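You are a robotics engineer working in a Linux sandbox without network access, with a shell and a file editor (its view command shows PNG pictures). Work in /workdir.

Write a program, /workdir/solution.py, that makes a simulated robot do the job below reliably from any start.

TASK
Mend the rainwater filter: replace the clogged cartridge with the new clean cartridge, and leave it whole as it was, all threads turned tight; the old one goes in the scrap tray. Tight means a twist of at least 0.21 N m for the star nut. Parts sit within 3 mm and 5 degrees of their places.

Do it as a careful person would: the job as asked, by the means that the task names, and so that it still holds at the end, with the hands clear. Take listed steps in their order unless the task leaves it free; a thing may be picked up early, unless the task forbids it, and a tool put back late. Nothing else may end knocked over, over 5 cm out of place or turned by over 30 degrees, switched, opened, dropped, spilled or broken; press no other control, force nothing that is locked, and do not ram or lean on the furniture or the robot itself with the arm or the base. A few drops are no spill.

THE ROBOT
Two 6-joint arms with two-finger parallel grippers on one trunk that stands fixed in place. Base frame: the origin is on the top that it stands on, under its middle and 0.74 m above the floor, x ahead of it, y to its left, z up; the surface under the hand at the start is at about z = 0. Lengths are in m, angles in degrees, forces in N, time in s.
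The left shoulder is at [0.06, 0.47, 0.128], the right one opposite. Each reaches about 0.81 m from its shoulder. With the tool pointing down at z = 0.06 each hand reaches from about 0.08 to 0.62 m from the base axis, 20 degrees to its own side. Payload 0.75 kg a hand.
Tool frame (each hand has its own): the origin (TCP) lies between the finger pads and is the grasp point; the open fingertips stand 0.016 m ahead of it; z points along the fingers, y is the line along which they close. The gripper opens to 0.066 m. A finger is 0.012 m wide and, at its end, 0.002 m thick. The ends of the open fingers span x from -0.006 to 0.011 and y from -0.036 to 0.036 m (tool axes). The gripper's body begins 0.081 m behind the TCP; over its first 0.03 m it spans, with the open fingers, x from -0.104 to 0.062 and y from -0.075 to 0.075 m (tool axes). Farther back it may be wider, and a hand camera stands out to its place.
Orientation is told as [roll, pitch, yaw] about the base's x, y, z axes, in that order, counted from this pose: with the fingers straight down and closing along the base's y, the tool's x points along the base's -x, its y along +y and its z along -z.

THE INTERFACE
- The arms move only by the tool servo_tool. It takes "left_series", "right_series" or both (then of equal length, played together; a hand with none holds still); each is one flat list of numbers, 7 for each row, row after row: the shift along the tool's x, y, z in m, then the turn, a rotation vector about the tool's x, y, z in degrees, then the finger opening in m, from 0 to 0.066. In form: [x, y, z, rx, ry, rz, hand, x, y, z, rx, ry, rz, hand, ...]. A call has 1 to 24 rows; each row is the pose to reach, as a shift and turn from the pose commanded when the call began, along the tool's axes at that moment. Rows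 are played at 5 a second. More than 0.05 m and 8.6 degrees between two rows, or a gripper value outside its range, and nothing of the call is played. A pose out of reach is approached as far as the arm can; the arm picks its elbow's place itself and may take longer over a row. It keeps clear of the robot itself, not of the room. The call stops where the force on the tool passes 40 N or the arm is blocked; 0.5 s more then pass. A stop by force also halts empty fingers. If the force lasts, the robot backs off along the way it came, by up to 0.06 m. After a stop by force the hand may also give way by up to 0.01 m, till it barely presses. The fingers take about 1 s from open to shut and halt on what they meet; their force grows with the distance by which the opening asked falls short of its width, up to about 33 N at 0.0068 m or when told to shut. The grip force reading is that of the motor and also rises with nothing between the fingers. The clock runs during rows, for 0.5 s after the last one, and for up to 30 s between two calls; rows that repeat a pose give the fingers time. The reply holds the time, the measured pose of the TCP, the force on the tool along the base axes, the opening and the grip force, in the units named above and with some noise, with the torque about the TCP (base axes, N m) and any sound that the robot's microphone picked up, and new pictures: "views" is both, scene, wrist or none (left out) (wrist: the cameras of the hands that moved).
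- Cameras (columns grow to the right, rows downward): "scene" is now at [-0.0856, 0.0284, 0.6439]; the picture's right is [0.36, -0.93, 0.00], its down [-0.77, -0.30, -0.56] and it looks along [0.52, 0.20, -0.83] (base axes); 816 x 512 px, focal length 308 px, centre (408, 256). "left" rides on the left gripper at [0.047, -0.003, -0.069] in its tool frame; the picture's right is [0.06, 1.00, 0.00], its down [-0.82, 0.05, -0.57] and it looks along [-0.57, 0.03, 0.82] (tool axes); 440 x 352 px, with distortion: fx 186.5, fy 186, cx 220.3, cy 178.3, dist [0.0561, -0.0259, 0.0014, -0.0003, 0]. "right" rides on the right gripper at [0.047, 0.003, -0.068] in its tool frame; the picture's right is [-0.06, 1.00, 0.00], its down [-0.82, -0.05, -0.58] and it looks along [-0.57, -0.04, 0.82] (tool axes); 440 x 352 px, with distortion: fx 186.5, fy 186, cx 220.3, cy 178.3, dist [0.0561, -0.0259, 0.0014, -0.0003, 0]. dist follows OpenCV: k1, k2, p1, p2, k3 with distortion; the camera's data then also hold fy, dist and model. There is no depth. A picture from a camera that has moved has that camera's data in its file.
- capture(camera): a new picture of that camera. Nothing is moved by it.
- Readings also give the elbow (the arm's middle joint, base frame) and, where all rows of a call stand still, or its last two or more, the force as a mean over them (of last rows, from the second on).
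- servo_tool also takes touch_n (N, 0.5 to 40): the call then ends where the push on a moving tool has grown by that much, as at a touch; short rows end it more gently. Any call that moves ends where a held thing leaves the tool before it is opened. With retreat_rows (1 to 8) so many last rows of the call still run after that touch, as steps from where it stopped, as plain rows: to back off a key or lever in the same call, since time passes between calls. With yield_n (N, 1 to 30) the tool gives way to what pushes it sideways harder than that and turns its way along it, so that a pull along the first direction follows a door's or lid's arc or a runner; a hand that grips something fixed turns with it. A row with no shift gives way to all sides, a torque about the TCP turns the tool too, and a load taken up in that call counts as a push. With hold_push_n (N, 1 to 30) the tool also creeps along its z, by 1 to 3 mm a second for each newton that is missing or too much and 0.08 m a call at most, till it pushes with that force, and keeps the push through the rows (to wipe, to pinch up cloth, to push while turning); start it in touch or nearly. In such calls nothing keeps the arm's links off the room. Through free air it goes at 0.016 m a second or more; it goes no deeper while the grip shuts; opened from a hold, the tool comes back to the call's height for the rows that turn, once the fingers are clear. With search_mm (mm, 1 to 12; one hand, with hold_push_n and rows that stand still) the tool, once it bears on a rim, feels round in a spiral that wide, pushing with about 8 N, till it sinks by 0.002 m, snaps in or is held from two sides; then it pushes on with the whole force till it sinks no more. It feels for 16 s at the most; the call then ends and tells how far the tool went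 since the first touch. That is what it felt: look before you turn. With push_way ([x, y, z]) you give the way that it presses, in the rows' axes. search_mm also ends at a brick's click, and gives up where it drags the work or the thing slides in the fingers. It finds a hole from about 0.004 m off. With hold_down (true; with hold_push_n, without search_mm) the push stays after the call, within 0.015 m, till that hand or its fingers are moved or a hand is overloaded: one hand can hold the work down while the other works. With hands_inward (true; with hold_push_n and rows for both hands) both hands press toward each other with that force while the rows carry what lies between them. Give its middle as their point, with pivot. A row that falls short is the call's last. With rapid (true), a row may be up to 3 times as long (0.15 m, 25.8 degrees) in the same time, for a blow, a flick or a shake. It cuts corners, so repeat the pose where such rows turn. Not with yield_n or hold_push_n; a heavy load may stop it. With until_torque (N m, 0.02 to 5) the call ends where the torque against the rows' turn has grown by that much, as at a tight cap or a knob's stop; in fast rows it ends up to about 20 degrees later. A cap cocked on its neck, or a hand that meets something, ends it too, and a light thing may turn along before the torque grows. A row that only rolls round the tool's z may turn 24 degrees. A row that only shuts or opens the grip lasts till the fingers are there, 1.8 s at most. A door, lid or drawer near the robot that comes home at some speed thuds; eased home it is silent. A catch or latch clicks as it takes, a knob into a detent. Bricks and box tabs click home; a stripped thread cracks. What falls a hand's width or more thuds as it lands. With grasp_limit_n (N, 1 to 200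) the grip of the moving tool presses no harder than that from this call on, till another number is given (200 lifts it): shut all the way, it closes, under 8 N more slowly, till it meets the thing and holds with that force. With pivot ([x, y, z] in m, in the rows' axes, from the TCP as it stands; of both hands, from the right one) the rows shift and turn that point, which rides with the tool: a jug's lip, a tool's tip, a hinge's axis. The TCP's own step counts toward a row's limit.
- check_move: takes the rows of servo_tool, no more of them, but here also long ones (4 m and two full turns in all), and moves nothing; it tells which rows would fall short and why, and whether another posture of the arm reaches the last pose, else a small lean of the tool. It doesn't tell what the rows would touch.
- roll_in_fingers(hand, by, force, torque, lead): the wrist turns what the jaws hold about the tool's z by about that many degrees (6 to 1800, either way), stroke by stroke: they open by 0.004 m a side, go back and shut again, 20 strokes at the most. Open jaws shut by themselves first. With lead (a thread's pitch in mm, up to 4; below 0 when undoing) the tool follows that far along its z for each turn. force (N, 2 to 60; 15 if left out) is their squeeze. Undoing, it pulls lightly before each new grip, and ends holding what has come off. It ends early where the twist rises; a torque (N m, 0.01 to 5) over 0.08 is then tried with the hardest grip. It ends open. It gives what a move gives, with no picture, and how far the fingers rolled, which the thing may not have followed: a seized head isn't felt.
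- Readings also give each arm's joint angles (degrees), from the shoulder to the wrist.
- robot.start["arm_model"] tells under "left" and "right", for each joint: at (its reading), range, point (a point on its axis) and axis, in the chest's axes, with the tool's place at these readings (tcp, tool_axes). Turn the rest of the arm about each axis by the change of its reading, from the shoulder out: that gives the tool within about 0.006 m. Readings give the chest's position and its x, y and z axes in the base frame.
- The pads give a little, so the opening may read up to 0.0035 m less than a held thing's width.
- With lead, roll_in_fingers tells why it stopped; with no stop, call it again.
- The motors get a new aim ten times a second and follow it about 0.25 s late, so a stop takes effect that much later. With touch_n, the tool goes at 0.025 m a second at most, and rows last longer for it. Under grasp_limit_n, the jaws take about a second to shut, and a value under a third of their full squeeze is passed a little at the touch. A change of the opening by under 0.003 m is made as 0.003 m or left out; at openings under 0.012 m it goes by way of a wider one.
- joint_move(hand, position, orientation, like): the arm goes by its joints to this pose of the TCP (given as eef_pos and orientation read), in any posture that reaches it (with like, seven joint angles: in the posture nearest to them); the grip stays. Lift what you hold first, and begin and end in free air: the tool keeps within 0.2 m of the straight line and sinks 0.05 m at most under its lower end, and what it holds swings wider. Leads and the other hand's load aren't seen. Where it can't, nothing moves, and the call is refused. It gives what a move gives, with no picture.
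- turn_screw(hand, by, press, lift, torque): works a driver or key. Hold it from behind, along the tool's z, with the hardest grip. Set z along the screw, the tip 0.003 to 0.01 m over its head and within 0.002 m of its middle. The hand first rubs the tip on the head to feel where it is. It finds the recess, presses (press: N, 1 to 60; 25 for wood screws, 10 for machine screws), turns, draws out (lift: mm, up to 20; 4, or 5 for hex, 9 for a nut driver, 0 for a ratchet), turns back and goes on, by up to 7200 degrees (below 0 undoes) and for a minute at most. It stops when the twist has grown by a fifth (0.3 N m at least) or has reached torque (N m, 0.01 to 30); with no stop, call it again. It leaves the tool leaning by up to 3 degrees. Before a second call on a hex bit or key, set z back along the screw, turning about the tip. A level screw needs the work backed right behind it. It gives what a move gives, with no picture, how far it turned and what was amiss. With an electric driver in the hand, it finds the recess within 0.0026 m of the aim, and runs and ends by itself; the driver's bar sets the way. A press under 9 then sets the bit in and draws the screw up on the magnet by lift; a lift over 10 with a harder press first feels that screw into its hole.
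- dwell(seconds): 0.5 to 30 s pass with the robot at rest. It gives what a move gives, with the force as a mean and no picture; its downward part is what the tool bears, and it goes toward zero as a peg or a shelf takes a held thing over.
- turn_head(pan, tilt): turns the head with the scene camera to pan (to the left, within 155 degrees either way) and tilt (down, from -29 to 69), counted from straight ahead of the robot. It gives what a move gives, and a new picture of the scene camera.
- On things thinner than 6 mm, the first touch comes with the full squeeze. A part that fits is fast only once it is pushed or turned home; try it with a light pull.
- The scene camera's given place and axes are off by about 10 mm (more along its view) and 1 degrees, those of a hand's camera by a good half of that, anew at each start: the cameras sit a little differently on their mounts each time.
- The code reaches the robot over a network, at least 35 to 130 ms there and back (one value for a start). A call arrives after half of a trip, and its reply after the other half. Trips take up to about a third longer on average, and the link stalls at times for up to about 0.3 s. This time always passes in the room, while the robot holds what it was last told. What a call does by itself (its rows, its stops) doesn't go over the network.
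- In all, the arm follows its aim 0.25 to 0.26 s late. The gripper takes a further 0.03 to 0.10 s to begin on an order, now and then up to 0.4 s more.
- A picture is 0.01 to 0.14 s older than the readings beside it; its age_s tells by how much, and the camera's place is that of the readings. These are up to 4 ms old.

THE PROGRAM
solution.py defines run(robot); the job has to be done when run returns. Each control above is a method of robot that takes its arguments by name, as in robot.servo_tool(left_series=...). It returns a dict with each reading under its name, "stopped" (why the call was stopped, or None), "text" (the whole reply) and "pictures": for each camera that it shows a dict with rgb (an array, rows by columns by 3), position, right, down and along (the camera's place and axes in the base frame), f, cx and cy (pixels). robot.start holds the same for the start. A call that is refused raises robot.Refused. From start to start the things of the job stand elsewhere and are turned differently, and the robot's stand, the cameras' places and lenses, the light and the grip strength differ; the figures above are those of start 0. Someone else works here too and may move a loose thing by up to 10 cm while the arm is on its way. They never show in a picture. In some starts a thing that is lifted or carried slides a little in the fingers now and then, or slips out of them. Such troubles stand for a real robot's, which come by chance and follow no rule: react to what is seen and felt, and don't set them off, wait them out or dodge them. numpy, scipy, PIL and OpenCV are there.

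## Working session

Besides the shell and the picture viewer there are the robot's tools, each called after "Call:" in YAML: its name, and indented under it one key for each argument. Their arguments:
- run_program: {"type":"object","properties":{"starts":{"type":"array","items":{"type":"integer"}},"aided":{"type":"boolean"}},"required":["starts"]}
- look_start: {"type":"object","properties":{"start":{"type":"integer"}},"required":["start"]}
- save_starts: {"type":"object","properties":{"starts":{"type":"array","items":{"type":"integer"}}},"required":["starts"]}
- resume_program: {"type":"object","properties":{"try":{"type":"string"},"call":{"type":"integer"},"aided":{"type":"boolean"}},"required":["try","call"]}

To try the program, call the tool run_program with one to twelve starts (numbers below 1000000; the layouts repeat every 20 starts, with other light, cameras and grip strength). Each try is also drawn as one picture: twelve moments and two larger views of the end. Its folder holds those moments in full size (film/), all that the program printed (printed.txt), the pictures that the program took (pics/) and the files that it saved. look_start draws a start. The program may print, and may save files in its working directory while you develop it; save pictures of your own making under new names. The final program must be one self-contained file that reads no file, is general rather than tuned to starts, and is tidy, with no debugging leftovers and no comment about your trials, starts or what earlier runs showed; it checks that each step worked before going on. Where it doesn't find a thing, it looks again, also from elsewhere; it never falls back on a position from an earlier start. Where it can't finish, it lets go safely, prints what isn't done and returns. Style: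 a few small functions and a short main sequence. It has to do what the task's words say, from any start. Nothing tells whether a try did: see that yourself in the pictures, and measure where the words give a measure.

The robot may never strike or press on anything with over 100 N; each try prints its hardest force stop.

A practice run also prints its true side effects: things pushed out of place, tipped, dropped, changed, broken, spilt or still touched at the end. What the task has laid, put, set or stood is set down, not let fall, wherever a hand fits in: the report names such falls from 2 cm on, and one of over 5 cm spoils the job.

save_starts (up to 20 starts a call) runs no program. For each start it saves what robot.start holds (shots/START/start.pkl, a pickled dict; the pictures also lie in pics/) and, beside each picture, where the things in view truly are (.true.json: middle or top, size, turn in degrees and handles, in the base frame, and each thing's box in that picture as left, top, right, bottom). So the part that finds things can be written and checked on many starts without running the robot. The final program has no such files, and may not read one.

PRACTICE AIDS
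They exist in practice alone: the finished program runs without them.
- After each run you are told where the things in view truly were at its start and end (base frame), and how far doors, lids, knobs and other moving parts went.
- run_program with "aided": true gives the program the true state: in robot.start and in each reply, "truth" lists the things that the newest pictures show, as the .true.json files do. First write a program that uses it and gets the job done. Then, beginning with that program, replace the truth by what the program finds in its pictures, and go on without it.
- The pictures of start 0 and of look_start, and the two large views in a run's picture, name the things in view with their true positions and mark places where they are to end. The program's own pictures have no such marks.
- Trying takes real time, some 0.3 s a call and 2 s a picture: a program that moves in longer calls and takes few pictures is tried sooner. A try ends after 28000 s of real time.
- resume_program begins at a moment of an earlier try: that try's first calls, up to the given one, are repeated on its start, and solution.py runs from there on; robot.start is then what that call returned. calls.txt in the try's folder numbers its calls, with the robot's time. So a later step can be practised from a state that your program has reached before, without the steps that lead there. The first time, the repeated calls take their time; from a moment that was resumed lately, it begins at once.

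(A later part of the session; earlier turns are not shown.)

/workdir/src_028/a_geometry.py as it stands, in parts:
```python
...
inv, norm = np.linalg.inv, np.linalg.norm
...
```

```bash
cd /workdir && cat src/e_job.py
```

```text
# ---------------------------------------------------------------- finding things

def find_filter(bench):
    """Finds the filter in the head's picture and sets that camera right by it."""
    for pan in (0, 20, -20):
        view = bench.overview(pan)
        for foot in likely_filters(view):
            for _ in range(3):
                bench.put_filter(foot)
                match = match_landmarks(view, bench.parts, spread(12, 1.5), windows=(9, 7, 5, 4, 3, 2, 2))
                foot = at_height(upright(match.motion() @ foot), 0)
            dbg('filter', match.share, match.count, bench.base.pose[:2, 3] * 1000, yaw_of(foot) / DEG, match.step * U)  #dev
            if match.share > 0.65:
                bench.head_error = inv(view.pose) @ inv(match.motion()) @ view.pose
                return
    raise Failed("the filter is not to be seen")


def other_views(bench, near):
    """Views from the head, turned this way and that, and then from the hands."""
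    for pan in (0, 20, -20):
        yield bench.overview(pan)
    for arm in sorted(bench.arms, key=lambda arm: apart(arm.rest, near)):
        way = (near[:3, 3] - arm.shoulder) * [1, 1, 0]
        above = arm.shoulder * [1, 1, 0] + way * np.clip(norm(way), 0.25, 0.44) / norm(way) + UP * 0.28
        for heading in (0, 100, -100):
            bench.travel(arm, arm.facing(above, heading * DEG))
            yield bench.look(arm)
        bench.travel(arm, arm.rest)


def spot_part(bench, view, part, reach, fallen):
    return seek_tray(view) if part is bench.tray else bench.seek(view, part, reach, fallen)


def find(bench, part):
    """Looks everywhere for a loose part."""
    known = part.pose is not None
    for view in other_views(bench, part.pose if known else bench.base.pose):
        back = known and part.seat is not None and part.at_seat() and len(part.missed) < 2
        pose = match_at_seat(bench, view, part, 0.75) if back else None
        if pose is None:
            pose = spot_part(bench, view, part, 0.45, known)
        if pose is not None:
            part.pose, part.fixed = pose, False
            dbg('found', part.name, pose[:3, 3] * 1000, pose[:3, 2], tru(part.name))  #dev
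            return
    if not part.missed:
        raise Failed(f"the {part.name} is not to be seen")
    part.missed = []
    find(bench, part)


def survey(bench):
    """Notes which loose parts have been moved and where the table is bare."""
    view = bench.overview()
    for part in bench.parts:
        if part.on_table() and not part.fixed and not part.fallen():
            pose = spot_part(bench, view, part, 0.13, False)
            dbg('survey', part.name, None if pose is None else step_to(pose, part.pose) * U)  #dev
            if pose is not None and apart(pose, part.pose) > 0.02:
                part.pose = pose
    bench.map_table(view)


def calibrate(bench, arm, nut):
    """Learns where the hand's camera sits by the fingers, and where the hand is by the filter."""
    way = (arm.shoulder - nut.seat[:3, 3]) * [1, 1, 0]
    above = nut.seat[:3, 3] + way / norm(way) * 0.04 + UP * 0.085
    for heading in (0, 35, -35):
        bench.travel(arm, arm.facing(above, heading * DEG))
        shots = []
        for opening in (0.02, 0.04, OPEN):
            arm.set_grip(opening)
            picture = arm.picture()
            shots.append((View(picture, inv(arm.told) @ camera_pose(picture)), arm.opening))
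        arm.mount = find_mount(shots)
        if arm.mount is not None:
            view = arm.view()
            match = seek_landmarks(view, bench.parts, arm.camera_doubt(), nut)
            if match:
                arm.learn(view, match)
                break
    else:
        raise Failed(f"the {arm.side} hand's camera does not make out the filter")
    for heading in (60, -60):
        arm.move(arm.facing(above - UP * 0.02, heading * DEG))
        view = arm.view()
        match = seek_landmarks(view, bench.parts, arm.camera_doubt(), nut)
        dbg('calibrate', match and (match.share, match.count, match.step * U))  #dev
        if match:
            arm.learn(view, match)


def get_ready(bench):
    for arm in bench.arms:
        arm.move(at_height(arm.pose, 0.32))
        arm.move(arm.rest)
    find_filter(bench)
    for arm, nut in zip(bench.arms, bench.nuts):
        calibrate(bench, arm, nut)
        bench.travel(arm, arm.rest)
    find(bench, bench.tray)
    find(bench, bench.new)
    survey(bench)
    for part in (bench.cover, bench.strainer):
        grip = choose_grip(bench, part, None)
        part.spot = bench.free_spot(grip.arm, part, inv(grip.tool) @ part.pose)[1]


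def best_match(bench, view, part, guesses, doubt, enough=0.6):
    """The pose that fits best near the guesses, or None. The first guess is the likeliest."""
    found = []
    for guess in guesses:
        found += [match_part(view, part, bench.parts, twirled(guess, angle * DEG), doubt, windows=(5, 4, 3, 2, 2))
                  for angle in ((0, 20, -20) if part in bench.nuts else (0,))]
        if max(match.merit for match in found) > 0.85:
            break
    best = max(found, key=lambda match: match.merit - norm((match.pose - guesses[0])[:3, 2:] * [0.7, 8]))
    dbg('merit', part.name, np.array([m.merit for m in found])[:8], best.merit)  #dev
    return best.pose if best.merit > enough else None


def match_at_seat(bench, view, part, enough=0.6):
    """The pose of a part that is in its place, or hangs askew over it; or None."""
    seat = pose_of(part.seat[:3, 3], upright(part.pose)[:3, :3])
    if part in bench.nuts:
        return best_match(bench, view, part, [raised(seat, rise) for rise in (0, 0.004, 0.008)],
                          spread([0.7, 0.7, 2], [0.3, 0.3, 8]), enough)
    foot = seat @ pose_of(-UP * part.height)
    tips = [angle * DEG * np.r_[way, 0] for angle in (6, 12, 18) for way in ring(1)[::9]]
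    guesses = [nudged(foot, np.r_[UP * 0.04 * norm(tip), tip]) @ pose_of(UP * part.height) for tip in tips]
    return best_match(bench, view, part, [seat, *guesses], spread(1.5, 1.5), enough)


def check_loose(bench, arm, part):
    """Measures a part that the hand is over; it may have been moved, have fallen, or sit askew."""
    view = bench.look(arm)
    pose = match_at_seat(bench, view, part) if part.at_seat() else bench.seek(view, part, 0.13)
    dbg('standing', part.name, None if pose is None else (step_to(pose, part.pose) * U, pose[:3, 3] * 1000, pose[:3, 2]), tru(part.name))  #dev
    if pose is None:
        part.missed.append(part.pose)
        raise Lost(f"the {part.name} is not where it was")
    part.pose, part.missed = pose, []


def check_hold(bench, arm):
    """Measures how the held part lies in the fingers; it may have slid or tipped between them."""
    view, part = bench.look(arm), arm.held
    axes, own = np.kron(np.eye(2), arm.pose[:3, :3]), np.r_[0, 0, 0, part.pose[:3, 2]]
    doubt = axes @ spread([1, 0.5, 1.5], [0.3, 0.7, 1]) @ axes.T + np.outer(own, own) * (part in bench.nuts) * 0.02
    guesses = [raised(arm.pose @ pose_of(0, turn([0, tip * DEG, 0])) @ arm.hold, -slide)
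               for tip in (0, 8, -8) for slide in (0, 0.005, 0.01)]
    pose = None if part.fallen() else best_match(bench, view, part, guesses[:3], doubt, 0.5)
    if pose is None:
        pose = best_match(bench, view, part, guesses, doubt, 0.5)
    dbg('hold', part.name, None if pose is None else (step_to(pose, part.pose) * U, pose[:3, 3] * 1000, tilt_of(pose) / DEG), tru(part.name))  #dev
    if pose is not None:
        part.pose, arm.hold = pose, inv(arm.pose) @ pose
    return pose is not None


# ---------------------------------------------------------------- handling parts

Grip = namedtuple("Grip", "cost arm lean tool goal")


def places_for(part, goal):
    """The poses that a part may end in: the cover keeps its way round, the rest may be turned."""
    return [goal] if part.period == np.pi and goal is part.seat else part.spins(goal)


def grip_option(bench, arm, part, goal, lean):
    """The best grip with this arm and lean, or None."""
    taking = bench.easiest(arm, grip_poses(part, lean), part)
    if taking is None:
        return None
    hold = inv(taking[1]) @ part.pose
    if goal is None:
        leaving = bench.free_spot(arm, part, hold)
    else:
        leaving = bench.easiest(arm, [place @ inv(hold) for place in places_for(part, goal)], part)
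    dbg('grip', part.name, arm.side, lean / DEG, taking[0], leaving and leaving[0])  #dev
    steep = abs(lean) if not part.fallen() else 0.5 * (tilt_of(part.pose) - abs(lean))
    return leaving and Grip(taking[0] + leaving[0] + 0.07 * steep, arm, lean, taking[1], goal)


def choose_grip(bench, part, goal):
    """A grip that serves to bring the part to the goal, or else to stand it on a free spot."""
    arms = [bench.arms[bench.nuts.index(part)]] if part in bench.nuts else bench.arms
    plans = [(goal, (0,) if part.period else (0, 12, 24)), (None, (12, 24, 36))]
    for aim, leans in [(None, (-40, -30, -15, -1, 1, 30, 42))] if part.fallen() else plans:
        grips = [grip_option(bench, arm, part, aim, lean * DEG) for arm in arms for lean in leans]
        if any(grips):
            return min(filter(None, grips), key=lambda grip: grip.cost)
    raise Failed(f"the {part.name} is out of reach")


def close_on(arm, part):
    arm.set_grip(0)
    if abs(arm.opening - part.width) > 0.005:
        raise Lost(f"the fingers missed the {part.name}")


def let_go(arm, part):
    arm.held = None
    arm.set_grip(min(part.width + 0.022, OPEN))
    arm.move(raised(arm.pose, 0.045), 0.01)


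def lift(bench, arm, part):
    """Raises a gripped part, which the fingers have centred, clear of what it stood on."""
    arm.held, arm.hold, part.fixed = part, inv(arm.pose) @ part.pose, False
    arm.hold[1, 3] = 0
    arm.update()
    check_hold(bench, arm)
    if arm.move(raised(arm.pose, CLEAR if part.on_table() else part.depth + CLEAR), 0.005):
        let_go(arm, part)
        raise Mishap(f"the {part.name} does not come free")
    check_hold(bench, arm)


def reach_for(bench, part, goal):
    """Brings an open hand over a part, following it if it has moved; tells the grip to take."""
    for _ in range(5):
        planned, grip = part.pose, choose_grip(bench, part, goal)
        for other in set(bench.arms) - {grip.arm}:
            bench.retire(other)
        grip.arm.grip = part.width + 0.024
        bench.travel(grip.arm, raised(grip.tool, 0.07 if part.fallen() else 0.045))
        check_loose(bench, grip.arm, part)
        tool = min(grip_poses(part, grip.lean), key=lambda tool: norm(tool - grip.tool))
        change = step_to(tool, grip.tool) * [1, 1, 1, 0.03, 0.03, 0.03]
        if norm(change) < 0.012 and part.pose[:3, 2] @ planned[:3, 2] > 0.9:
            return grip._replace(tool=tool)
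    raise Lost(f"the {part.name} is not where it seemed")


def take(bench, part, goal=None):
    """Picks a part up, with an arm that can also bring it to the goal."""
    if part in bench.nuts and part.at_seat():
        arm = unscrew(bench, part)
        lift(bench, arm, part)
        return arm
    grip = reach_for(bench, part, goal)
    arm, fallen = grip.arm, part.fallen()
    arm.move(raised(grip.tool, 0.008), 0.008, touch_n=15)
    arm.settle(raised(grip.tool, 0.008), 0.0012)
    arm.move(grip.tool, 0.004)
    close_on(arm, part)
    lift(bench, arm, part)
    if fallen or grip.goal is not goal:
        park(bench, arm)
        raise Mishap(f"the {part.name} had to be put within reach, upright")
    return arm


def lower(arm, goal):
    """Lowers the held part toward a pose until something bears it. The joints' friction can pass
    for a touch, so each new go is a little firmer."""
    stalls = 0
    for go in range(14):
        before = arm.pose[2, 3]
        arm.move(raised(goal, -0.006) @ inv(arm.hold), 0.0025, touch_n=min(5 + 2.5 * go, 16))
        stalls = stalls + 1 if arm.pose[2, 3] > before - 0.002 else 0
        dbg('lower', (arm.held.pose[2, 3] - goal[2, 3]) * 1000, arm.reply[arm.side + '_ft_force'])  #dev
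        if arm.held.pose[2, 3] < goal[2, 3] + 0.0015 or stalls == 2:
            return


def easiest_place(bench, arm, places):
    option = bench.easiest(arm, [place @ inv(arm.hold) for place in places], arm.held)
    if option is None:
        raise Mishap(f"the {arm.held.name} lies too badly in the fingers")
    return option[1] @ arm.hold


def carry_over(bench, arm, place, height):
    bench.travel(arm, raised(place, height) @ inv(arm.hold))
    check_hold(bench, arm)


def set_down(bench, arm, place):
    """Stands the held part at the place that it hangs over."""
    part = arm.held
    arm.move(raised(place, 0.012) @ inv(arm.hold), 0.01, touch_n=12)
    check_hold(bench, arm)
    lower(arm, place)
    if part.pose[2, 3] > place[2, 3] + 0.012:
        raise Mishap(f"something is in the way of the {part.name}")
    part.pose = at_height(part.pose if part.fallen() else upright(part.pose), place[2, 3])
    let_go(arm, part)
    check_loose(bench, arm, part)


def park(bench, arm):
    option, arm.held.spot = bench.free_spot(arm, arm.held, arm.hold), None
    if option is None:
        raise Failed(f"there is no room for the {arm.held.name}")
    carry_over(bench, arm, option[1], 0.025)
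    set_down(bench, arm, option[1])


def take_off(bench, part):
    park(bench, take(bench, part))


def in_tray(bench, part):
    corners = apply(inv(bench.tray.pose) @ part.pose, part.corners)
    return part.on_table() and abs(corners[:, :2]).max() < 0.08


def scrap(bench, part):
    """Stands a part in the middle of the tray, which may be moved meanwhile."""
    if part.fallen() and in_tray(bench, part):
        return
    arm = take(bench, part, raised(bench.tray.pose, 0.004 + part.height))
    for _ in range(4):
        place = easiest_place(bench, arm, part.spins(raised(bench.tray.pose, 0.004 + part.height)))
        carry_over(bench, arm, place, 0.055)
        tray = best_match(bench, bench.look(arm), bench.tray, [bench.tray.pose], spread([8, 8, 2], [1, 1, 5]))
        if tray is not None and apart(tray, part.pose) < 0.025:
            set_down(bench, arm, place)
            break
        find(bench, bench.tray)
    if not in_tray(bench, part):
        raise Mishap(f"the {part.name} is not in the tray")


def last_look_at(bench, part):
    """The scrap may have been moved since it was put away."""
    find(bench, part)
    if not in_tray(bench, part):
        scrap(bench, part)
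        bench.overview()


def sits(part, pose, height):
    miss = step_to(part.pose, pose)
    return norm(miss[:2]) < 0.004 and abs(miss[2]) < height and norm(miss[3:5]) < 5 * DEG


def line_up(bench, arm, place):
    """Holds the part just over its close fit, straight above its place."""
    above = raised(place, arm.held.fit + 0.006)
    if not arm.reaches(above @ inv(arm.hold)):
        raise Mishap(f"the {arm.held.name} lies too badly in the fingers")
    arm.move(above @ inv(arm.hold), 0.004, touch_n=15)
    if not check_hold(bench, arm):
        raise Mishap(f"the {arm.held.name} is not to be seen in the fingers")
    arm.settle(above @ inv(arm.hold), 0.0007)


def put_in(bench, part):
    """Seats a part in the filter, and lets go only when it is right down."""
    arm = take(bench, part, part.seat)
    place = easiest_place(bench, arm, places_for(part, part.seat))
    carry_over(bench, arm, place, part.depth + CLEAR)
    if arm.move(raised(place, part.depth + CLEAR - 0.005) @ inv(arm.hold)):
        raise Mishap(f"the {part.name} met something")
    for _ in range(5):
        line_up(bench, arm, place)
        lower(arm, place)
        if check_hold(bench, arm) and sits(part, place, 0.004):
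            part.pose = place
            let_go(arm, part)
            check_loose(bench, arm, part)
            if not sits(part, place, 0.004):
                raise Mishap(f"the {part.name} sits askew")
            part.pose, part.fixed = at_height(upright(part.pose), place[2, 3]), True
            return
    raise Mishap(f"the {part.name} does not go in")


# ---------------------------------------------------------------- the nuts

PITCH = 0.00125
STROKE = 240 * DEG
TIGHT = 0.4


def approach_nut(bench, nut, heading):
    """Brings the open fingers round a nut on its stud."""
    arm = bench.arms[bench.nuts.index(nut)]
    arm.grip = nut.width + 0.016
    bench.travel(arm, arm.facing(nut.pose[:3, 3] + UP * 0.04, heading))
    nut.fixed = False
    check_loose(bench, arm, nut)
    arm.move(arm.facing(on_stud(nut)[:3, 3] + UP * 0.006, arm.heading(arm.pose)), 0.008, touch_n=15)
    return arm


def on_stud(nut):
    return pose_of([*nut.seat[:2, 3], max(nut.pose[2, 3], nut.seat[2, 3])], upright(nut.pose)[:3, :3])


def grip_nut(arm, nut, heading):
    """Takes a new grip on a nut on its stud, with the wrist rolled near this heading."""
    if not arm.grip:
        arm.set_grip(nut.width + 0.016)
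    nut.pose = on_stud(nut)
    tools = [pose @ pose_of(0, FINGERS_DOWN) for pose in nut.spins(nut.pose)]
    tool = min(tools, key=lambda tool: abs(arm.heading(tool) - heading))
    arm.roll(-arm.swing(tool))
    arm.settle(tool, 0.0012)
    close_on(arm, nut)


def turn_nut(arm, nut, angle, **options):
    before = arm.pose
    stopped = arm.roll(angle, **options)
    turned = arm.heading(before) - arm.heading(arm.pose)
    nut.pose = raised(spun(nut.pose, -turned), -turned * PITCH / (2 * np.pi))
    return stopped


def leave_nut(bench, arm, nut):
    let_go(arm, nut)
    arm.move(arm.facing(arm.pose[:3, 3]))
    check_loose(bench, arm, nut)
    if not sits(nut, nut.seat, 0.003):
        raise Mishap(f"the {nut.name} binds before it is down")
    nut.pose, nut.fixed = at_height(on_stud(nut), nut.seat[2, 3]), True


def unscrew(bench, nut):
    """Undoes a nut stroke by stroke; ends with it loose in the fingers."""
    arm = approach_nut(bench, nut, -STROKE / 2)
    for _ in range(16):
        grip_nut(arm, nut, -STROKE / 2)
        turn_nut(arm, nut, -STROKE)
        hold = inv(arm.pose) @ nut.pose
        if nut.pose[2, 3] > nut.seat[2, 3] + 0.0055 and arm.tug():
            nut.pose = arm.pose @ hold
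            return arm
    raise Mishap(f"the {nut.name} does not come off")


def start_thread(bench, arm, nut):
    """Sets the held nut on its stud and turns it until it holds against a tug."""
    for _ in range(3):
        tool = arm.facing(nut.seat[:3, 3], STROKE / 2)
        place = pose_of(nut.seat[:3, 3], upright(tool @ arm.hold)[:3, :3])
        carry_over(bench, arm, place, nut.depth + CLEAR)
        if tilt_of(pose_of(0, FINGERS_DOWN) @ arm.hold) > 4 * DEG or norm(arm.hold[:2, 3]) > 0.003:
            raise Mishap(f"the {nut.name} lies too badly in the fingers")
        line_up(bench, arm, place)
        lower(arm, raised(place, 0.007))
        if check_hold(bench, arm) and sits(nut, raised(place, 0.007), 0.004):
            arm.roll(STROKE, until_torque=0.2)
            pose = nut.pose
            if not arm.tug():
                arm.held, nut.pose = None, pose_of(nut.seat[:3, 3] + UP * 0.007, upright(pose)[:3, :3])
                return
        arm.move(raised(arm.pose, 0.01))
    raise Mishap(f"the {nut.name} does not take the thread")


def screw_on(bench, nut):
    """Runs a nut down until it bears, and eases it again: one nut alone tips the cover, the less
    so the nearer the other one is."""
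    arm = take(bench, nut, nut.seat)
    start_thread(bench, arm, nut)
    for _ in range(18):
        grip_nut(arm, nut, STROKE / 2)
        if turn_nut(arm, nut, STROKE, until_torque=0.13):
            turn_nut(arm, nut, 6 * DEG)
            dbg('snug', arm.twist(), tru('nut', 'cover'))  #dev
            if arm.twist() > 0.14:
                grip_nut(arm, nut, -STROKE / 2)
                turn_nut(arm, nut, -(70 if any(other.fixed for other in bench.nuts) else 200) * DEG)
                return leave_nut(bench, arm, nut)
    raise Mishap(f"the {nut.name} does not go down")


def tighten(bench, nut):
    """Turns a nut on in ever smaller steps until it is tight, or so firm that the fingers slip.
    The wrist's friction adds to the twist that is read, hence the wide margin."""
    arm, twists = approach_nut(bench, nut, STROKE / 2), [0]
    while len(twists) < 150:
        if arm.grip or arm.heading(arm.pose) < -STROKE / 2:
            grip_nut(arm, nut, STROKE / 2)
        turn_nut(arm, nut, np.clip(30 * (TIGHT - twists[-1]), 1.5, min(1.5 * len(twists), 10)) * DEG)
        twists.append(arm.twist())
        dbg('twist', arm.twist(), 0, arm.heading(arm.pose) / DEG, tru('nut', 'cover'))  #dev
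        if twists[-1] > 1.3 * TIGHT or min(twists[-2:]) > TIGHT or min(twists[-40:]) > 0.8 * TIGHT:
            print(f"The {nut.name} bears a twist of {twists[-1]:.2f} N m.")
            return leave_nut(bench, arm, nut)
    raise Mishap(f"the {nut.name} does not come tight")


# ---------------------------------------------------------------- the job

def free_hands(bench, part):
    """After a mishap: sets down what is held and takes the hands out of the way."""
    for arm in bench.arms:
        if arm.held:
            if arm.held.at_seat():
                arm.move(raised(arm.held.seat, arm.held.depth + CLEAR) @ pose_of(0, arm.held.pose[:3, :3])
                         @ inv(arm.hold), 0.005)
            park(bench, arm)
        elif apart(arm.pose, arm.rest) > 0.03:
            let_go(arm, part)


def persist(bench, step, part):
    """Does one step, and after a mishap finds the part and tries again."""
    troubled = False
    for _ in range(12):
        try:
            if troubled:
                free_hands(bench, part)
                if isinstance(troubled, Lost):
                    find(bench, part)
            survey(bench)
            return step(bench, part)
        except Mishap as mishap:
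            print(f"Trying again: {mishap}.")
            dbg('MISHAP', mishap, tru(part.name))  #dev
            troubled = mishap
    raise Failed(str(troubled))


def give_up(bench, part):
    try:
        free_hands(bench, part)
        bench.overview()
    except (Failed, Mishap) as trouble:
        print(f"The hands are not clear: {trouble}.")


def run(robot):
    bench = Bench(robot)
    steps = [*((take_off, part) for part in (*bench.nuts, bench.cover, bench.strainer)), (scrap, bench.old),
             *((put_in, part) for part in (bench.new, bench.strainer, bench.cover)),
             *((screw_on, nut) for nut in bench.nuts), *((tighten, nut) for nut in (*bench.nuts, bench.nuts[0])),
             (last_look_at, bench.old)]
    try:
        get_ready(bench)
        while steps:
            checkpoint((bench, len(steps)))  #dev
            persist(bench, *steps[0])
            steps.pop(0)
        print("The filter is whole and tight; the clogged cartridge is in the scrap tray.")
    except (Failed, Mishap) as trouble:
        dbg('STOPPED', trouble)  #dev
        print(f"Stopped: {trouble}. Not done:",
              "; ".join(f"{step.__name__.replace('_', ' ')} the {part.name}" for step, part in steps))
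        give_up(bench, steps[0][1] if steps else bench.cover)
```

View /workdir/runs/028_start66/film.png

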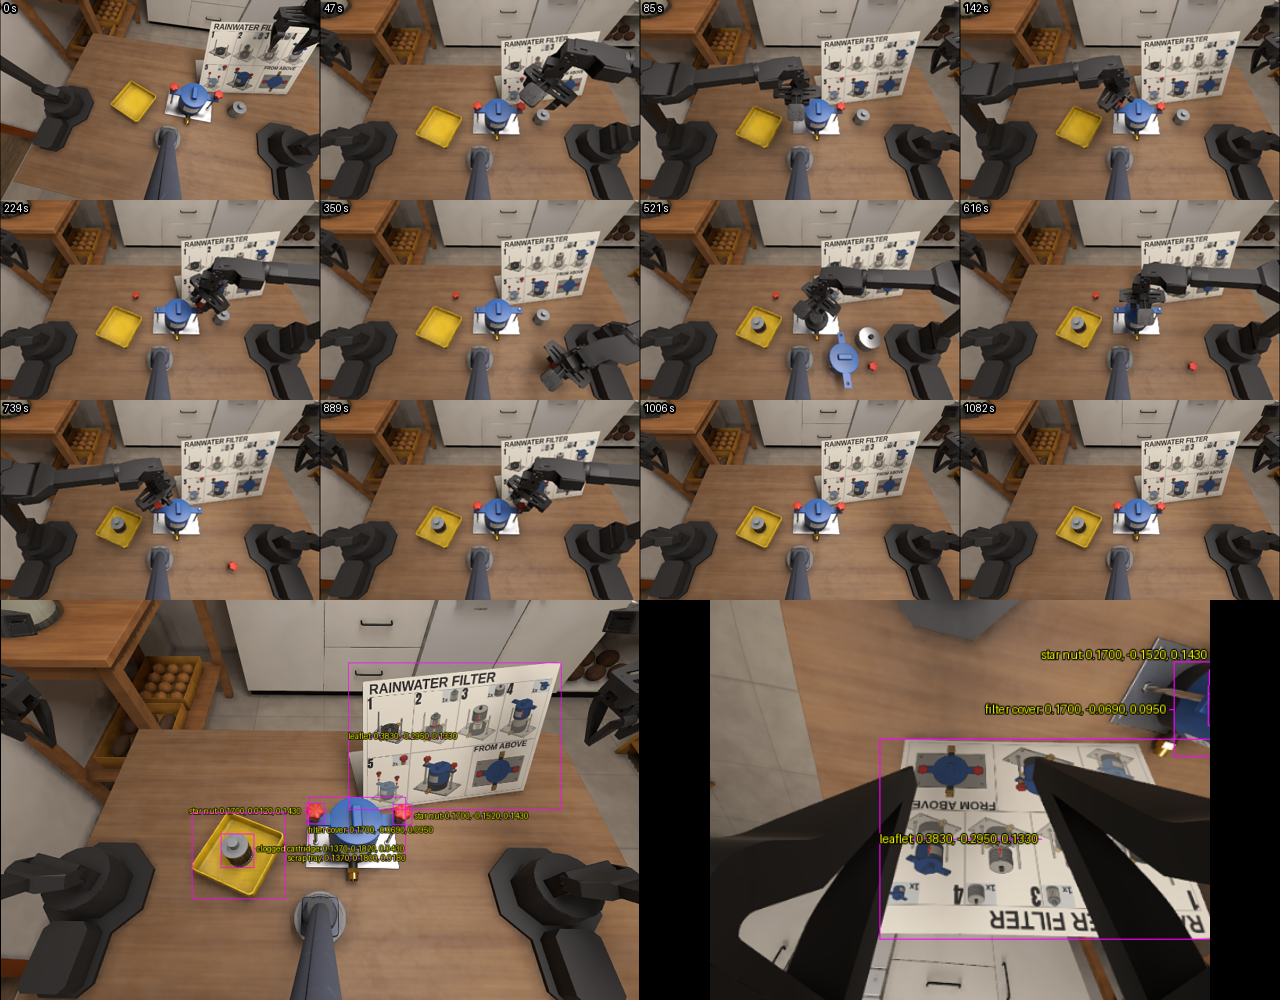

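```bash
cd /workdir && cat src/a_geometry.py | sed -n 1,244p; cat src/dev.py; cat full.py; cat build.py
```

```text
"""Change the cartridge of the rainwater filter.

The bolted filter is the landmark: each hand learns where it truly is by matching the filter's
outline in its own camera. Loose parts, standing or held, are measured by their outlines too.
Poses are 4 x 4 matrices in the base frame; lengths are in m, angles in rad unless said otherwise.
"""
from collections import namedtuple
from copy import copy
from itertools import chain, combinations, islice

import cv2
import numpy as np
from scipy import ndimage
from scipy.spatial.transform import Rotation

inv, norm = np.linalg.inv, np.linalg.norm
DEG = np.pi / 180
UP = np.array([0.0, 0.0, 1.0])
FINGERS_DOWN = np.diag([-1.0, 1.0, -1.0])
OPEN = 0.066
STUD_Y = 0.082


class Mishap(Exception):
    """Something went wrong that another attempt may put right."""


class Lost(Mishap):
    """A part is no longer where it was believed to be."""


class Failed(Exception):
    """A step cannot be done."""


# ---------------------------------------------------------------- poses and shapes

def pose_of(position, rotation=np.eye(3)):
    pose = np.eye(4)
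    pose[:3, :3], pose[:3, 3] = rotation, position
    return pose


def turn(vector):
    return Rotation.from_rotvec(vector).as_matrix()


def nudged(pose, step):
    """The pose shifted by step[:3] and turned about its own origin by step[3:]."""
    return pose_of(pose[:3, 3] + step[:3], turn(step[3:]) @ pose[:3, :3])


def step_to(goal, pose):
    spin = Rotation.from_matrix(goal[:3, :3] @ pose[:3, :3].T).as_rotvec()
    return np.r_[goal[:3, 3] - pose[:3, 3], spin]


def raised(pose, height):
    return pose_of(UP * height) @ pose


def spun(pose, angle):
    return nudged(pose, np.r_[0, 0, 0, UP * angle])


def twirled(pose, angle):
    return pose @ pose_of(0, turn(UP * angle))


def upright(pose):
    return pose_of(pose[:3, 3], turn(UP * yaw_of(pose)))


def apart(pose, other):
    return norm(pose[:2, 3] - other[:2, 3])


def at_height(pose, z):
    return raised(pose, z - pose[2, 3])


def apply(pose, points):
    return points @ pose[:3, :3].T + pose[:3, 3]


def yaw_of(pose):
    return np.arctan2(-pose[0, 1], pose[1, 1])


def tilt_of(pose):
    return np.arccos(np.clip(pose[2, 2], -1, 1))


def wrapped(angle, period=2 * np.pi):
    return (angle + period / 2) % period - period / 2


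def slopes(function, size):
    """The Jacobian of a function at zero."""
    zero = function(np.zeros(size))
    return np.array([function(1e-6 * unit) - zero for unit in np.eye(size)]).T / 1e-6


def spread(mm, degrees):
    """The covariance of a pose from its standard deviations."""
    return np.diag(np.r_[np.ones(3) * mm / 1000, np.ones(3) * degrees * DEG] ** 2)


def ring(radius, y=0.0, lobes=0.0):
    count = 48 if lobes else int(np.clip(radius * 1800, 16, 72))
    angle = np.arange(count) * 2 * np.pi / count
    radii = radius + lobes * np.cos(6 * angle)
    return np.c_[radii * np.cos(angle), radii * np.sin(angle) + y]


def oblong(half_x, half_y):
    corners = np.array([[1, -1], [1, 1], [-1, 1], [-1, -1], [1, -1]]) * [half_x, half_y]
    return np.vstack([np.linspace(a, b, int(norm(b - a) / 0.004) + 1, endpoint=False)
                      for a, b in zip(corners, corners[1:])])


def slab(back, front, half_y, z):
    """Points all over a level rectangle."""
    xs, ys = (np.linspace(a, b, int((b - a) / 0.022) + 2) for a, b in ((back, front), (-half_y, half_y)))
    return np.array([[x, y, z] for x in xs for y in ys])


class Prism:
    """An upright piece of a part. `edges` names those that show: the top's far and near rim,
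    the foot and the sides. No edge shows against another prism of the same `paint`."""

    def __init__(self, corners, foot, top, edges="", paint=None):
        self.corners, self.foot, self.top, self.edges, self.paint = corners, foot, top, edges, paint
        sides = np.roll(corners, -1, 0) - corners
        self.middles = corners + sides / 2
        self.tangents = np.c_[sides, np.zeros(len(sides))] / norm(sides, axis=1)[:, None]
        self.normals = np.cross(self.tangents, UP)
        self.faces = np.vstack([np.unique(self.normals.round(6), axis=0), UP, -UP])
        self.limits = np.r_[(self.faces[:-2, :2] @ corners.T).max(1), top, -foot]

    def outline(self, eye):
        """Rows of point and tangent along the edges that are seen from the eye."""
        front = ((eye[:2] - self.middles) * self.normals[:, :2]).sum(1) > 0
        rims = {"far": (self.top, front != (eye[2] > self.top)), "near": (self.top, front & (eye[2] > self.top)),
                "foot": (self.foot, front != (eye[2] < self.foot))}
        rows = [np.c_[self.middles, np.full(len(front), z), self.tangents][shown & (name in self.edges)]
                for name, (z, shown) in rims.items()]
        if "sides" in self.edges:
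            rows += [np.r_[corner, z, UP] for corner in self.corners[front != np.roll(front, 1)]
                     for z in np.arange(self.foot + 0.003, self.top - 0.001, 0.005)]
        return np.vstack(rows)

    def crosses(self, eye, points, reach):
        """Which lines of sight meet the prism within `reach` times the way to their point."""
        rate = (points - eye) @ self.faces.T + 1e-12
        hit = (self.limits + 0.0005 - self.faces @ eye) / rate
        return np.where(rate < 0, hit, 0).max(1) < np.where(rate > 0, hit, reach).min(1).clip(max=reach)


class Part:
    """A rigid thing. Its origin is where it is gripped, `height` over its foot, and it looks the
    same after a turn by `period` (None if round). Over its `seat` it has to rise by `depth` to
    come free, and the last `fit` of its way down is a close fit. Fallen over, it lies tilted by
    one of `falls` (degrees). What is `fixed` is a landmark; `missed` lists where it proved not to be."""

    def __init__(self, name, prisms, colour=None, height=0.0, width=0.0, period=None, depth=0.0, fit=0.0, falls=()):
        self.name, self.prisms, self.colour, self.period, self.falls = name, prisms, colour, period, falls
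        self.height, self.width, self.depth, self.fit = height, width, depth, fit
        self.corners = np.vstack([np.c_[prism.corners, np.full(len(prism.corners), z - height)]
                                  for prism in prisms for z in (prism.foot, prism.top)])
        self.radius = norm(self.corners[:, :2], axis=1).max()
        self.pose = self.seat = self.spot = None
        self.fixed, self.missed = False, []

    def frame(self):
        return self.pose @ pose_of(-UP * self.height)

    def at(self, pose):
        twin = copy(self)
        twin.pose = pose
        return twin

    def on_table(self):
        return apply(self.pose, self.corners)[:, 2].min() < 0.009

    def at_seat(self):
        return apart(self.pose, self.seat) < 0.04 and not self.on_table()

    def fallen(self):
        return tilt_of(self.pose) > 45 * DEG

    def resting(self, pose):
        """The pose lowered until the part touches the table."""
        return raised(pose, -apply(pose, self.corners)[:, 2].min())

    def spins(self, pose):
        """The poses that differ from this one by a turn that changes nothing."""
        return [twirled(pose, angle) for angle in np.arange(0, 2 * np.pi - 1e-6, self.period or 15 * DEG)]


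def make_base():
    studs = [Prism(ring(0.0037, y), 0.012, 0.134, "far sides") for y in (STUD_Y, -STUD_Y)]
    return Part("base", studs + [Prism(oblong(0.0584, 0.1033), 0, 0.005, "far"),
                                 Prism(oblong(0.095, 0.009), 0.012, 0.032),
                                 Prism(ring(0.053), 0.006, 0.0453, "far"),
                                 Prism(ring(0.0451), 0.045, 0.0453, "far"),
                                 Prism(ring(0.0062), 0.044, 0.0445, "far near")])


def make_cover():
    prisms = [Prism(ring(0.0528), 0, 0.0772, "far", "blue"),
              Prism(oblong(0.0129, 0.0949), 0.0712, 0.078, "far foot", "blue"),
              Prism(oblong(0.025, 0.01), 0.079, 0.098)]
    return Part("cover", prisms, "blue", height=0.097, width=0.02, period=np.pi, depth=0.069, fit=0.053)


def make_nut(name):
    prisms = [Prism(ring(0.0154, lobes=0.0014), 0.0244, 0.0367, "far foot sides", "red"),
              Prism(ring(0.01), 0.017, 0.0234, paint="red"), Prism(ring(0.009), 0, 0.016, "foot sides")]
    return Part(name, prisms, "red", height=0.033, width=0.031, period=np.pi / 3, depth=0.01, fit=0.01, falls=(73, 180))


def make_strainer():
    prisms = [Prism(ring(0.0427), 0, 0.0628, "far near"), Prism(ring(0.0088), 0.0638, 0.0788, "far foot sides")]
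    return Part("strainer", prisms, "pale", height=0.081, width=0.018, depth=0.056, fit=0.01, falls=(90,))


def make_cartridge(name):
    prisms = [Prism(ring(0.0277), 0, 0.06, "far near foot sides"),
              Prism(ring(0.0107), 0.061, 0.0777, "far near foot sides")]
    return Part(name, prisms, "pale", height=0.079, width=0.022, depth=0.032, fit=0.03, falls=(90,))


def make_tray():
    return Part("scrap tray", [Prism(oblong(0.075, 0.075), 0, 0.035, "far")])


def make_stand():
    feet = [Prism(ring(radius, y) + [0.06, 0], 0, top) for y in (0.47, -0.47)
            for radius, top in ((0.105, 0.04), (0.075, 0.17))]
    neck = [Prism(ring(0.025) - [0.4 * (z - 0.1), 0], z, z + 0.05) for z in np.arange(0.1, 0.45, 0.05)]
    return Part("stand", [Prism(ring(0.055), 0, 0.03), Prism(oblong(0.04, 0.04), 0, 0.14), *neck, *feet])



# ================= development wrapper
import pickle, traceback, time, base64
np.set_printoptions(suppress=True, linewidth=200, precision=2)
U = np.repeat([1000, 1 / DEG], 3)
LINES = []; SHOTS = []; STATES = {}
class Rec:
    def __init__(s, robot): s.r = robot; s.start = robot.start; s.Refused = robot.Refused; s.log = []; s.truth = {}; s.n = globals().get('N0', 0)
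    def __reduce__(s): return (type(None), ())
    def __getattr__(s, k):
        if k.startswith('__'): raise AttributeError(k)
        def f(**a):
            o = getattr(s.r, k)(**a); s.log.append((k, a, o)); s.n += 1
            if o.get('truth'): s.truth = o['truth']
            ex = [l for l in o['text'].split('\n') if l.split(':')[0] not in KEYS and 'joints allow' not in l and 'mean' not in l.split(':')[0]]
            if (ex or o['stopped']) and k != 'capture': dbg('  >', k, [e[:110] for e in ex] or o['stopped'])
            s.t = o.get('time_s', getattr(s, '__dict__').get('t', 0))
            return o
        return f
KEYS = {h + k for h in ('left_', 'right_') for k in ('eef_pos', 'orientation', 'ft_force', 'torque', 'opening', 'finger_force', 'joint angles', 'elbow')} | {'time_s', 'chest position', 'chest axes', 'head pan, tilt'}
REC = None
def dbg(*a): LINES.append(f"[{REC.n} {REC.__dict__.get('t', 0)}] " + ' '.join(f'{x:.3g}' if isinstance(x, float) else str(x) for x in a))
def tru(*names): return [(t.get('centre'), t['yaw'], t.get('tilt')) for t in REC.truth if any(n.replace('left ', '').replace('right ', '') in t['name'] for n in names)]
def dbg_map(b, view):
    h = (b.gaps(None, True) == 0).sum(2) * CELL; im = np.dstack([h * 1500, b.bare * 90, b.clutter * 200]).clip(0, 255).astype(np.uint8)[::-1, ::-1]
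    im = cv2.resize(im, (816, 512), interpolation=0); cv2.imwrite(f'm{REC.n:04d}.jpg', np.hstack([overlay(view, b.parts, 1), im]))
def overlay(view, parts, s=2):
    im = cv2.resize(view.rgb[..., ::-1].copy(), None, fx=s, fy=s, interpolation=cv2.INTER_CUBIC)
    for p in parts:
        o = seen_outline(view, p, parts)
        if not len(o): continue
        for u in (view.pixels(o[:, :3]) + .5) * s - .5: cv2.circle(im, (int(u[0] * 16), int(u[1] * 16)), 14, (0, 255, 0) if p.fixed else (255, 0, 255), -1, cv2.LINE_AA, 4)
    return im
def shot(view, parts, tag=''): cv2.imwrite(f'o{REC.n:04d}{tag}.jpg', overlay(view, parts)); SHOTS.append((REC.n, view.pose, [(p.name, p.pose, p.fixed) for p in parts]))
def checkpoint(obj): STATES[REC.n] = dumps(obj); dbg('checkpoint')
import io
class _P(pickle.Pickler):
    def persistent_id(s, o): return o.__name__ if isinstance(o, type) and globals().get(o.__name__) is o and o.__module__ == Rec.__module__ else 'REC' if isinstance(o, Rec) else None
class _U(pickle.Unpickler):
    def persistent_load(s, k): return globals()[k]
def dumps(o): f = io.BytesIO(); _P(f).dump(o); return f.getvalue()
def loads(b): return _U(io.BytesIO(b)).load()
def run(robot):
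    global REC
    REC = Rec(robot)
    try: experiment(REC)
    except Exception: dbg(traceback.format_exc()); print(traceback.format_exc()[-300:])
    finally:
        open('dbg.txt', 'w').write('\n'.join(LINES) + '\n')
        pickle.dump(SHOTS, open('shots.pkl', 'wb'))
        pickle.dump(STATES, open('states.pkl', 'wb'))
        strip = lambda o: {**o, 'pictures': {k: {a: b for a, b in v.items() if a != 'rgb'} for k, v in o.get('pictures', {}).items()}}
        pickle.dump((strip(robot.start), [(k, a, strip(o)) for k, a, o in REC.log]), open('log.pkl', 'wb'))
def experiment(robot): real_run(robot)
#!/usr/bin/env python3
"""build.py final | build.py exp.py [run_dir call]"""
import sys,glob,pickle,base64
s=''.join(open(f).read() for f in sorted(glob.glob('src/[a-z]_*.py')))
if sys.argv[1]!='final':
    s=s.replace('def run(robot):','def real_run(robot):')+open('src/dev.py').read()
    if len(sys.argv)>2: s+='N0=%s\n'%sys.argv[-1]+'STATE=base64.b64decode(%r)\n'%base64.b64encode(pickle.load(open(sys.argv[2]+'/states.pkl','rb'))[int(sys.argv[3])])
    s+=open(sys.argv[1]).read()
if sys.argv[1]=='final': s=''.join(l for l in s.splitlines(True) if not l.rstrip().endswith('#dev'))
open('solution.py','w').write(s.rstrip()+'\n');compile(s,'solution.py','exec')
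```

```bash
cd /workdir && cat > t30.py <<'E'
import glob,re,numpy as np
first=[];
for f in sorted(glob.glob('runs/02[5679]_start*/dbg.txt')):
    prev=False
    for l in open(f):
        m=re.match(r'\[(\d+) \S+\] settle \[(.*)\]',l)
        if m:
            v=np.array(m[2].split(),float)
            if not prev: first.append((np.linalg.norm(v*[1,1,1,2.618,2.618,2.618]),np.linalg.norm(v[:3]),f[5:16],m[1],v))
            prev=True
        elif '  >' not in l: prev=False
a=np.array([x[:2] for x in first]);print(len(a),np.percentile(a,[50,90,99,99.9],axis=0))
for x in sorted(first,key=lambda x:-x[0])[:14]: print(x)
E
python t30.py; cat sub.py; grep -n "grip " runs/029_start56/dbg.txt | head -50
```

```text
1083 [[ 2.82725035  2.31902997]
 [ 5.35762901  4.97446259]
 [15.00530878 12.71397967]
 [27.37373908 27.35586651]]
(np.float64(27.737494517695716), np.float64(27.719475103255473), '025_start28', '635', array([  1.6 ,   2.27, -27.58,  -0.21,  -0.21,  -0.24]))
(np.float64(27.425187654628726), np.float64(27.407575595079546), '025_start28', '46', array([-6.40e-01,  2.34e+00, -2.73e+01, -2.70e-01, -2.60e-01,  2.00e-02]))
(np.float64(26.79776600110539), np.float64(26.776977051190826), '025_start22', '587', array([  0.52,  -3.44, -26.55,   0.3 ,   0.14,   0.23]))
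(np.float64(24.972205218850817), np.float64(24.968760481850115), '025_start27', '612', array([ 2.500e-01,  2.710e+00, -2.482e+01, -1.000e-02, -5.000e-02,
        1.500e-01]))
(np.float64(23.11322984950394), np.float64(22.814916173416023), '025_start27', '47', array([ -0.28,   3.52, -22.54,  -1.14,  -0.75,   0.37]))
(np.float64(21.17171090043504), np.float64(1.4770917371646217), '026_start43', '421', array([-1.01,  0.49,  0.96, -6.93,  4.08,  0.64]))
(np.float64(20.594499023506252), np.float64(20.35628158579066), '027_start48', '643', array([  0.13,   2.67, -20.18,  -0.92,  -0.75,  -0.12]))
(np.float64(19.885980052609927), np.float64(19.78106417764221), '026_start42', '597', array([ -1.08,  -3.71, -19.4 ,   0.62,  -0.28,  -0.38]))
(np.float64(19.69488527789893), np.float64(19.63643806804075), '025_start27', '562', array([ -1.14,   2.01, -19.5 ,  -0.23,  -0.35,  -0.4 ]))
(np.float64(16.766038393156567), np.float64(16.594652753221443), '025_start31', '127', array([ -0.2 ,  -1.2 , -16.55,   0.81,  -0.41,   0.1 ]))
(np.float64(16.461591602575982), np.float64(16.41520636483136), '026_start34', '549', array([ -1.75,   2.62, -16.11,  -0.41,  -0.2 ,   0.12]))
(np.float64(14.685636937116483), np.float64(14.429941094820867), '027_start51', '654', array([ -0.9 ,  -3.54, -13.96,   0.87,  -0.38,   0.43]))
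(np.float64(12.41784629038385), np.float64(12.337305216294196), '025_start29', '249', array([  0.99,  -0.43, -12.29,  -0.52,  -0.13,  -0.06]))
(np.float64(10.879251133382297), np.float64(9.593054779370334), '026_start43', '507', array([1.53, 0.07, 9.47, 1.87, 0.43, 0.4 ]))
def sub(f,a,b):
    f='src/'+{'a':'a_geometry','b':'b_vision','c':'c_arm','d':'d_bench','e':'e_job','dev':'dev'}.get(f,f)+'.py'
    s=open(f).read(); assert s.count(a)==1,(f,a,s.count(a)); open(f,'w').write(s.replace(a,b))
def between(f,a,z,b):
    f='src/'+{'a':'a_geometry','b':'b_vision','c':'c_arm','d':'d_bench','e':'e_job','dev':'dev'}.get(f,f)+'.py'
    s=open(f).read(); assert s.count(a)==1,(f,a,s.count(a)); i=s.index(a); j=s.index(z,i+1) if z else len(s); open(f,'w').write(s[:i]+b+s[j:])
17:[39 61.4] grip cover left 0 0.0509 0.0105
18:[39 61.4] grip cover right 0 0.0289 0.0101
19:[39 61.4] grip strainer left 0 0.413 0.00971
20:[39 61.4] grip strainer left 12 0.413 0.00919
21:[39 61.4] grip strainer left 24 0.493 0.00919
22:[39 61.4] grip strainer right 0 0.41 0.0165
23:[39 61.4] grip strainer right 12 0.42 0.0165
24:[39 61.4] grip strainer right 24 0.452 0.019
165:[201 373.2] grip cover left 0 0.0514 0.0145
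166:[201 373.2] grip cover right 0 0.0289 0.0101
203:[225 411.3] grip strainer left 0 0.0536 0.00971
204:[225 411.3] grip strainer left 12 0.0506 0.00919
205:[225 411.3] grip strainer left 24 0.0506 0.00904
206:[225 411.3] grip strainer right 0 0.0508 0.105
207:[225 411.3] grip strainer right 12 0.0508 0.113
208:[225 411.3] grip strainer right 24 0.0508 0.0733
248:[252 452.9] grip clogged cartridge left 0 0.0167 0.000112
249:[252 452.9] grip clogged cartridge left 12 0.0278 0.000112
250:[252 452.9] grip clogged cartridge left 24 0.038 0.000112
251:[252 452.9] grip clogged cartridge right 0 0.0191 None
252:[252 452.9] grip clogged cartridge right 12 0.0347 None
253:[252 452.9] grip clogged cartridge right 24 0.0457 None
299:[280 495.8] grip clean cartridge right 0 0.00266 0.0191
300:[280 495.8] grip clean cartridge right 12 0.00266 0.0347
301:[280 495.8] grip clean cartridge right 24 0.00253 0.0457
344:[307 535.5] grip strainer left 0 3.59e-05 0.0549
345:[307 535.5] grip strainer left 12 3.59e-05 0.0506
346:[307 535.5] grip strainer left 24 3.59e-05 0.0506
386:[333 574.2] grip cover right 0 0.00315 0.0289
436:[368 629.7] grip left nut left 0 0.00048 0.0482
532:[436 746.8] grip left nut left 0 0.000707 0.0482
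603:[525 912.4] grip right nut right 0 0.000147 0.0515
```

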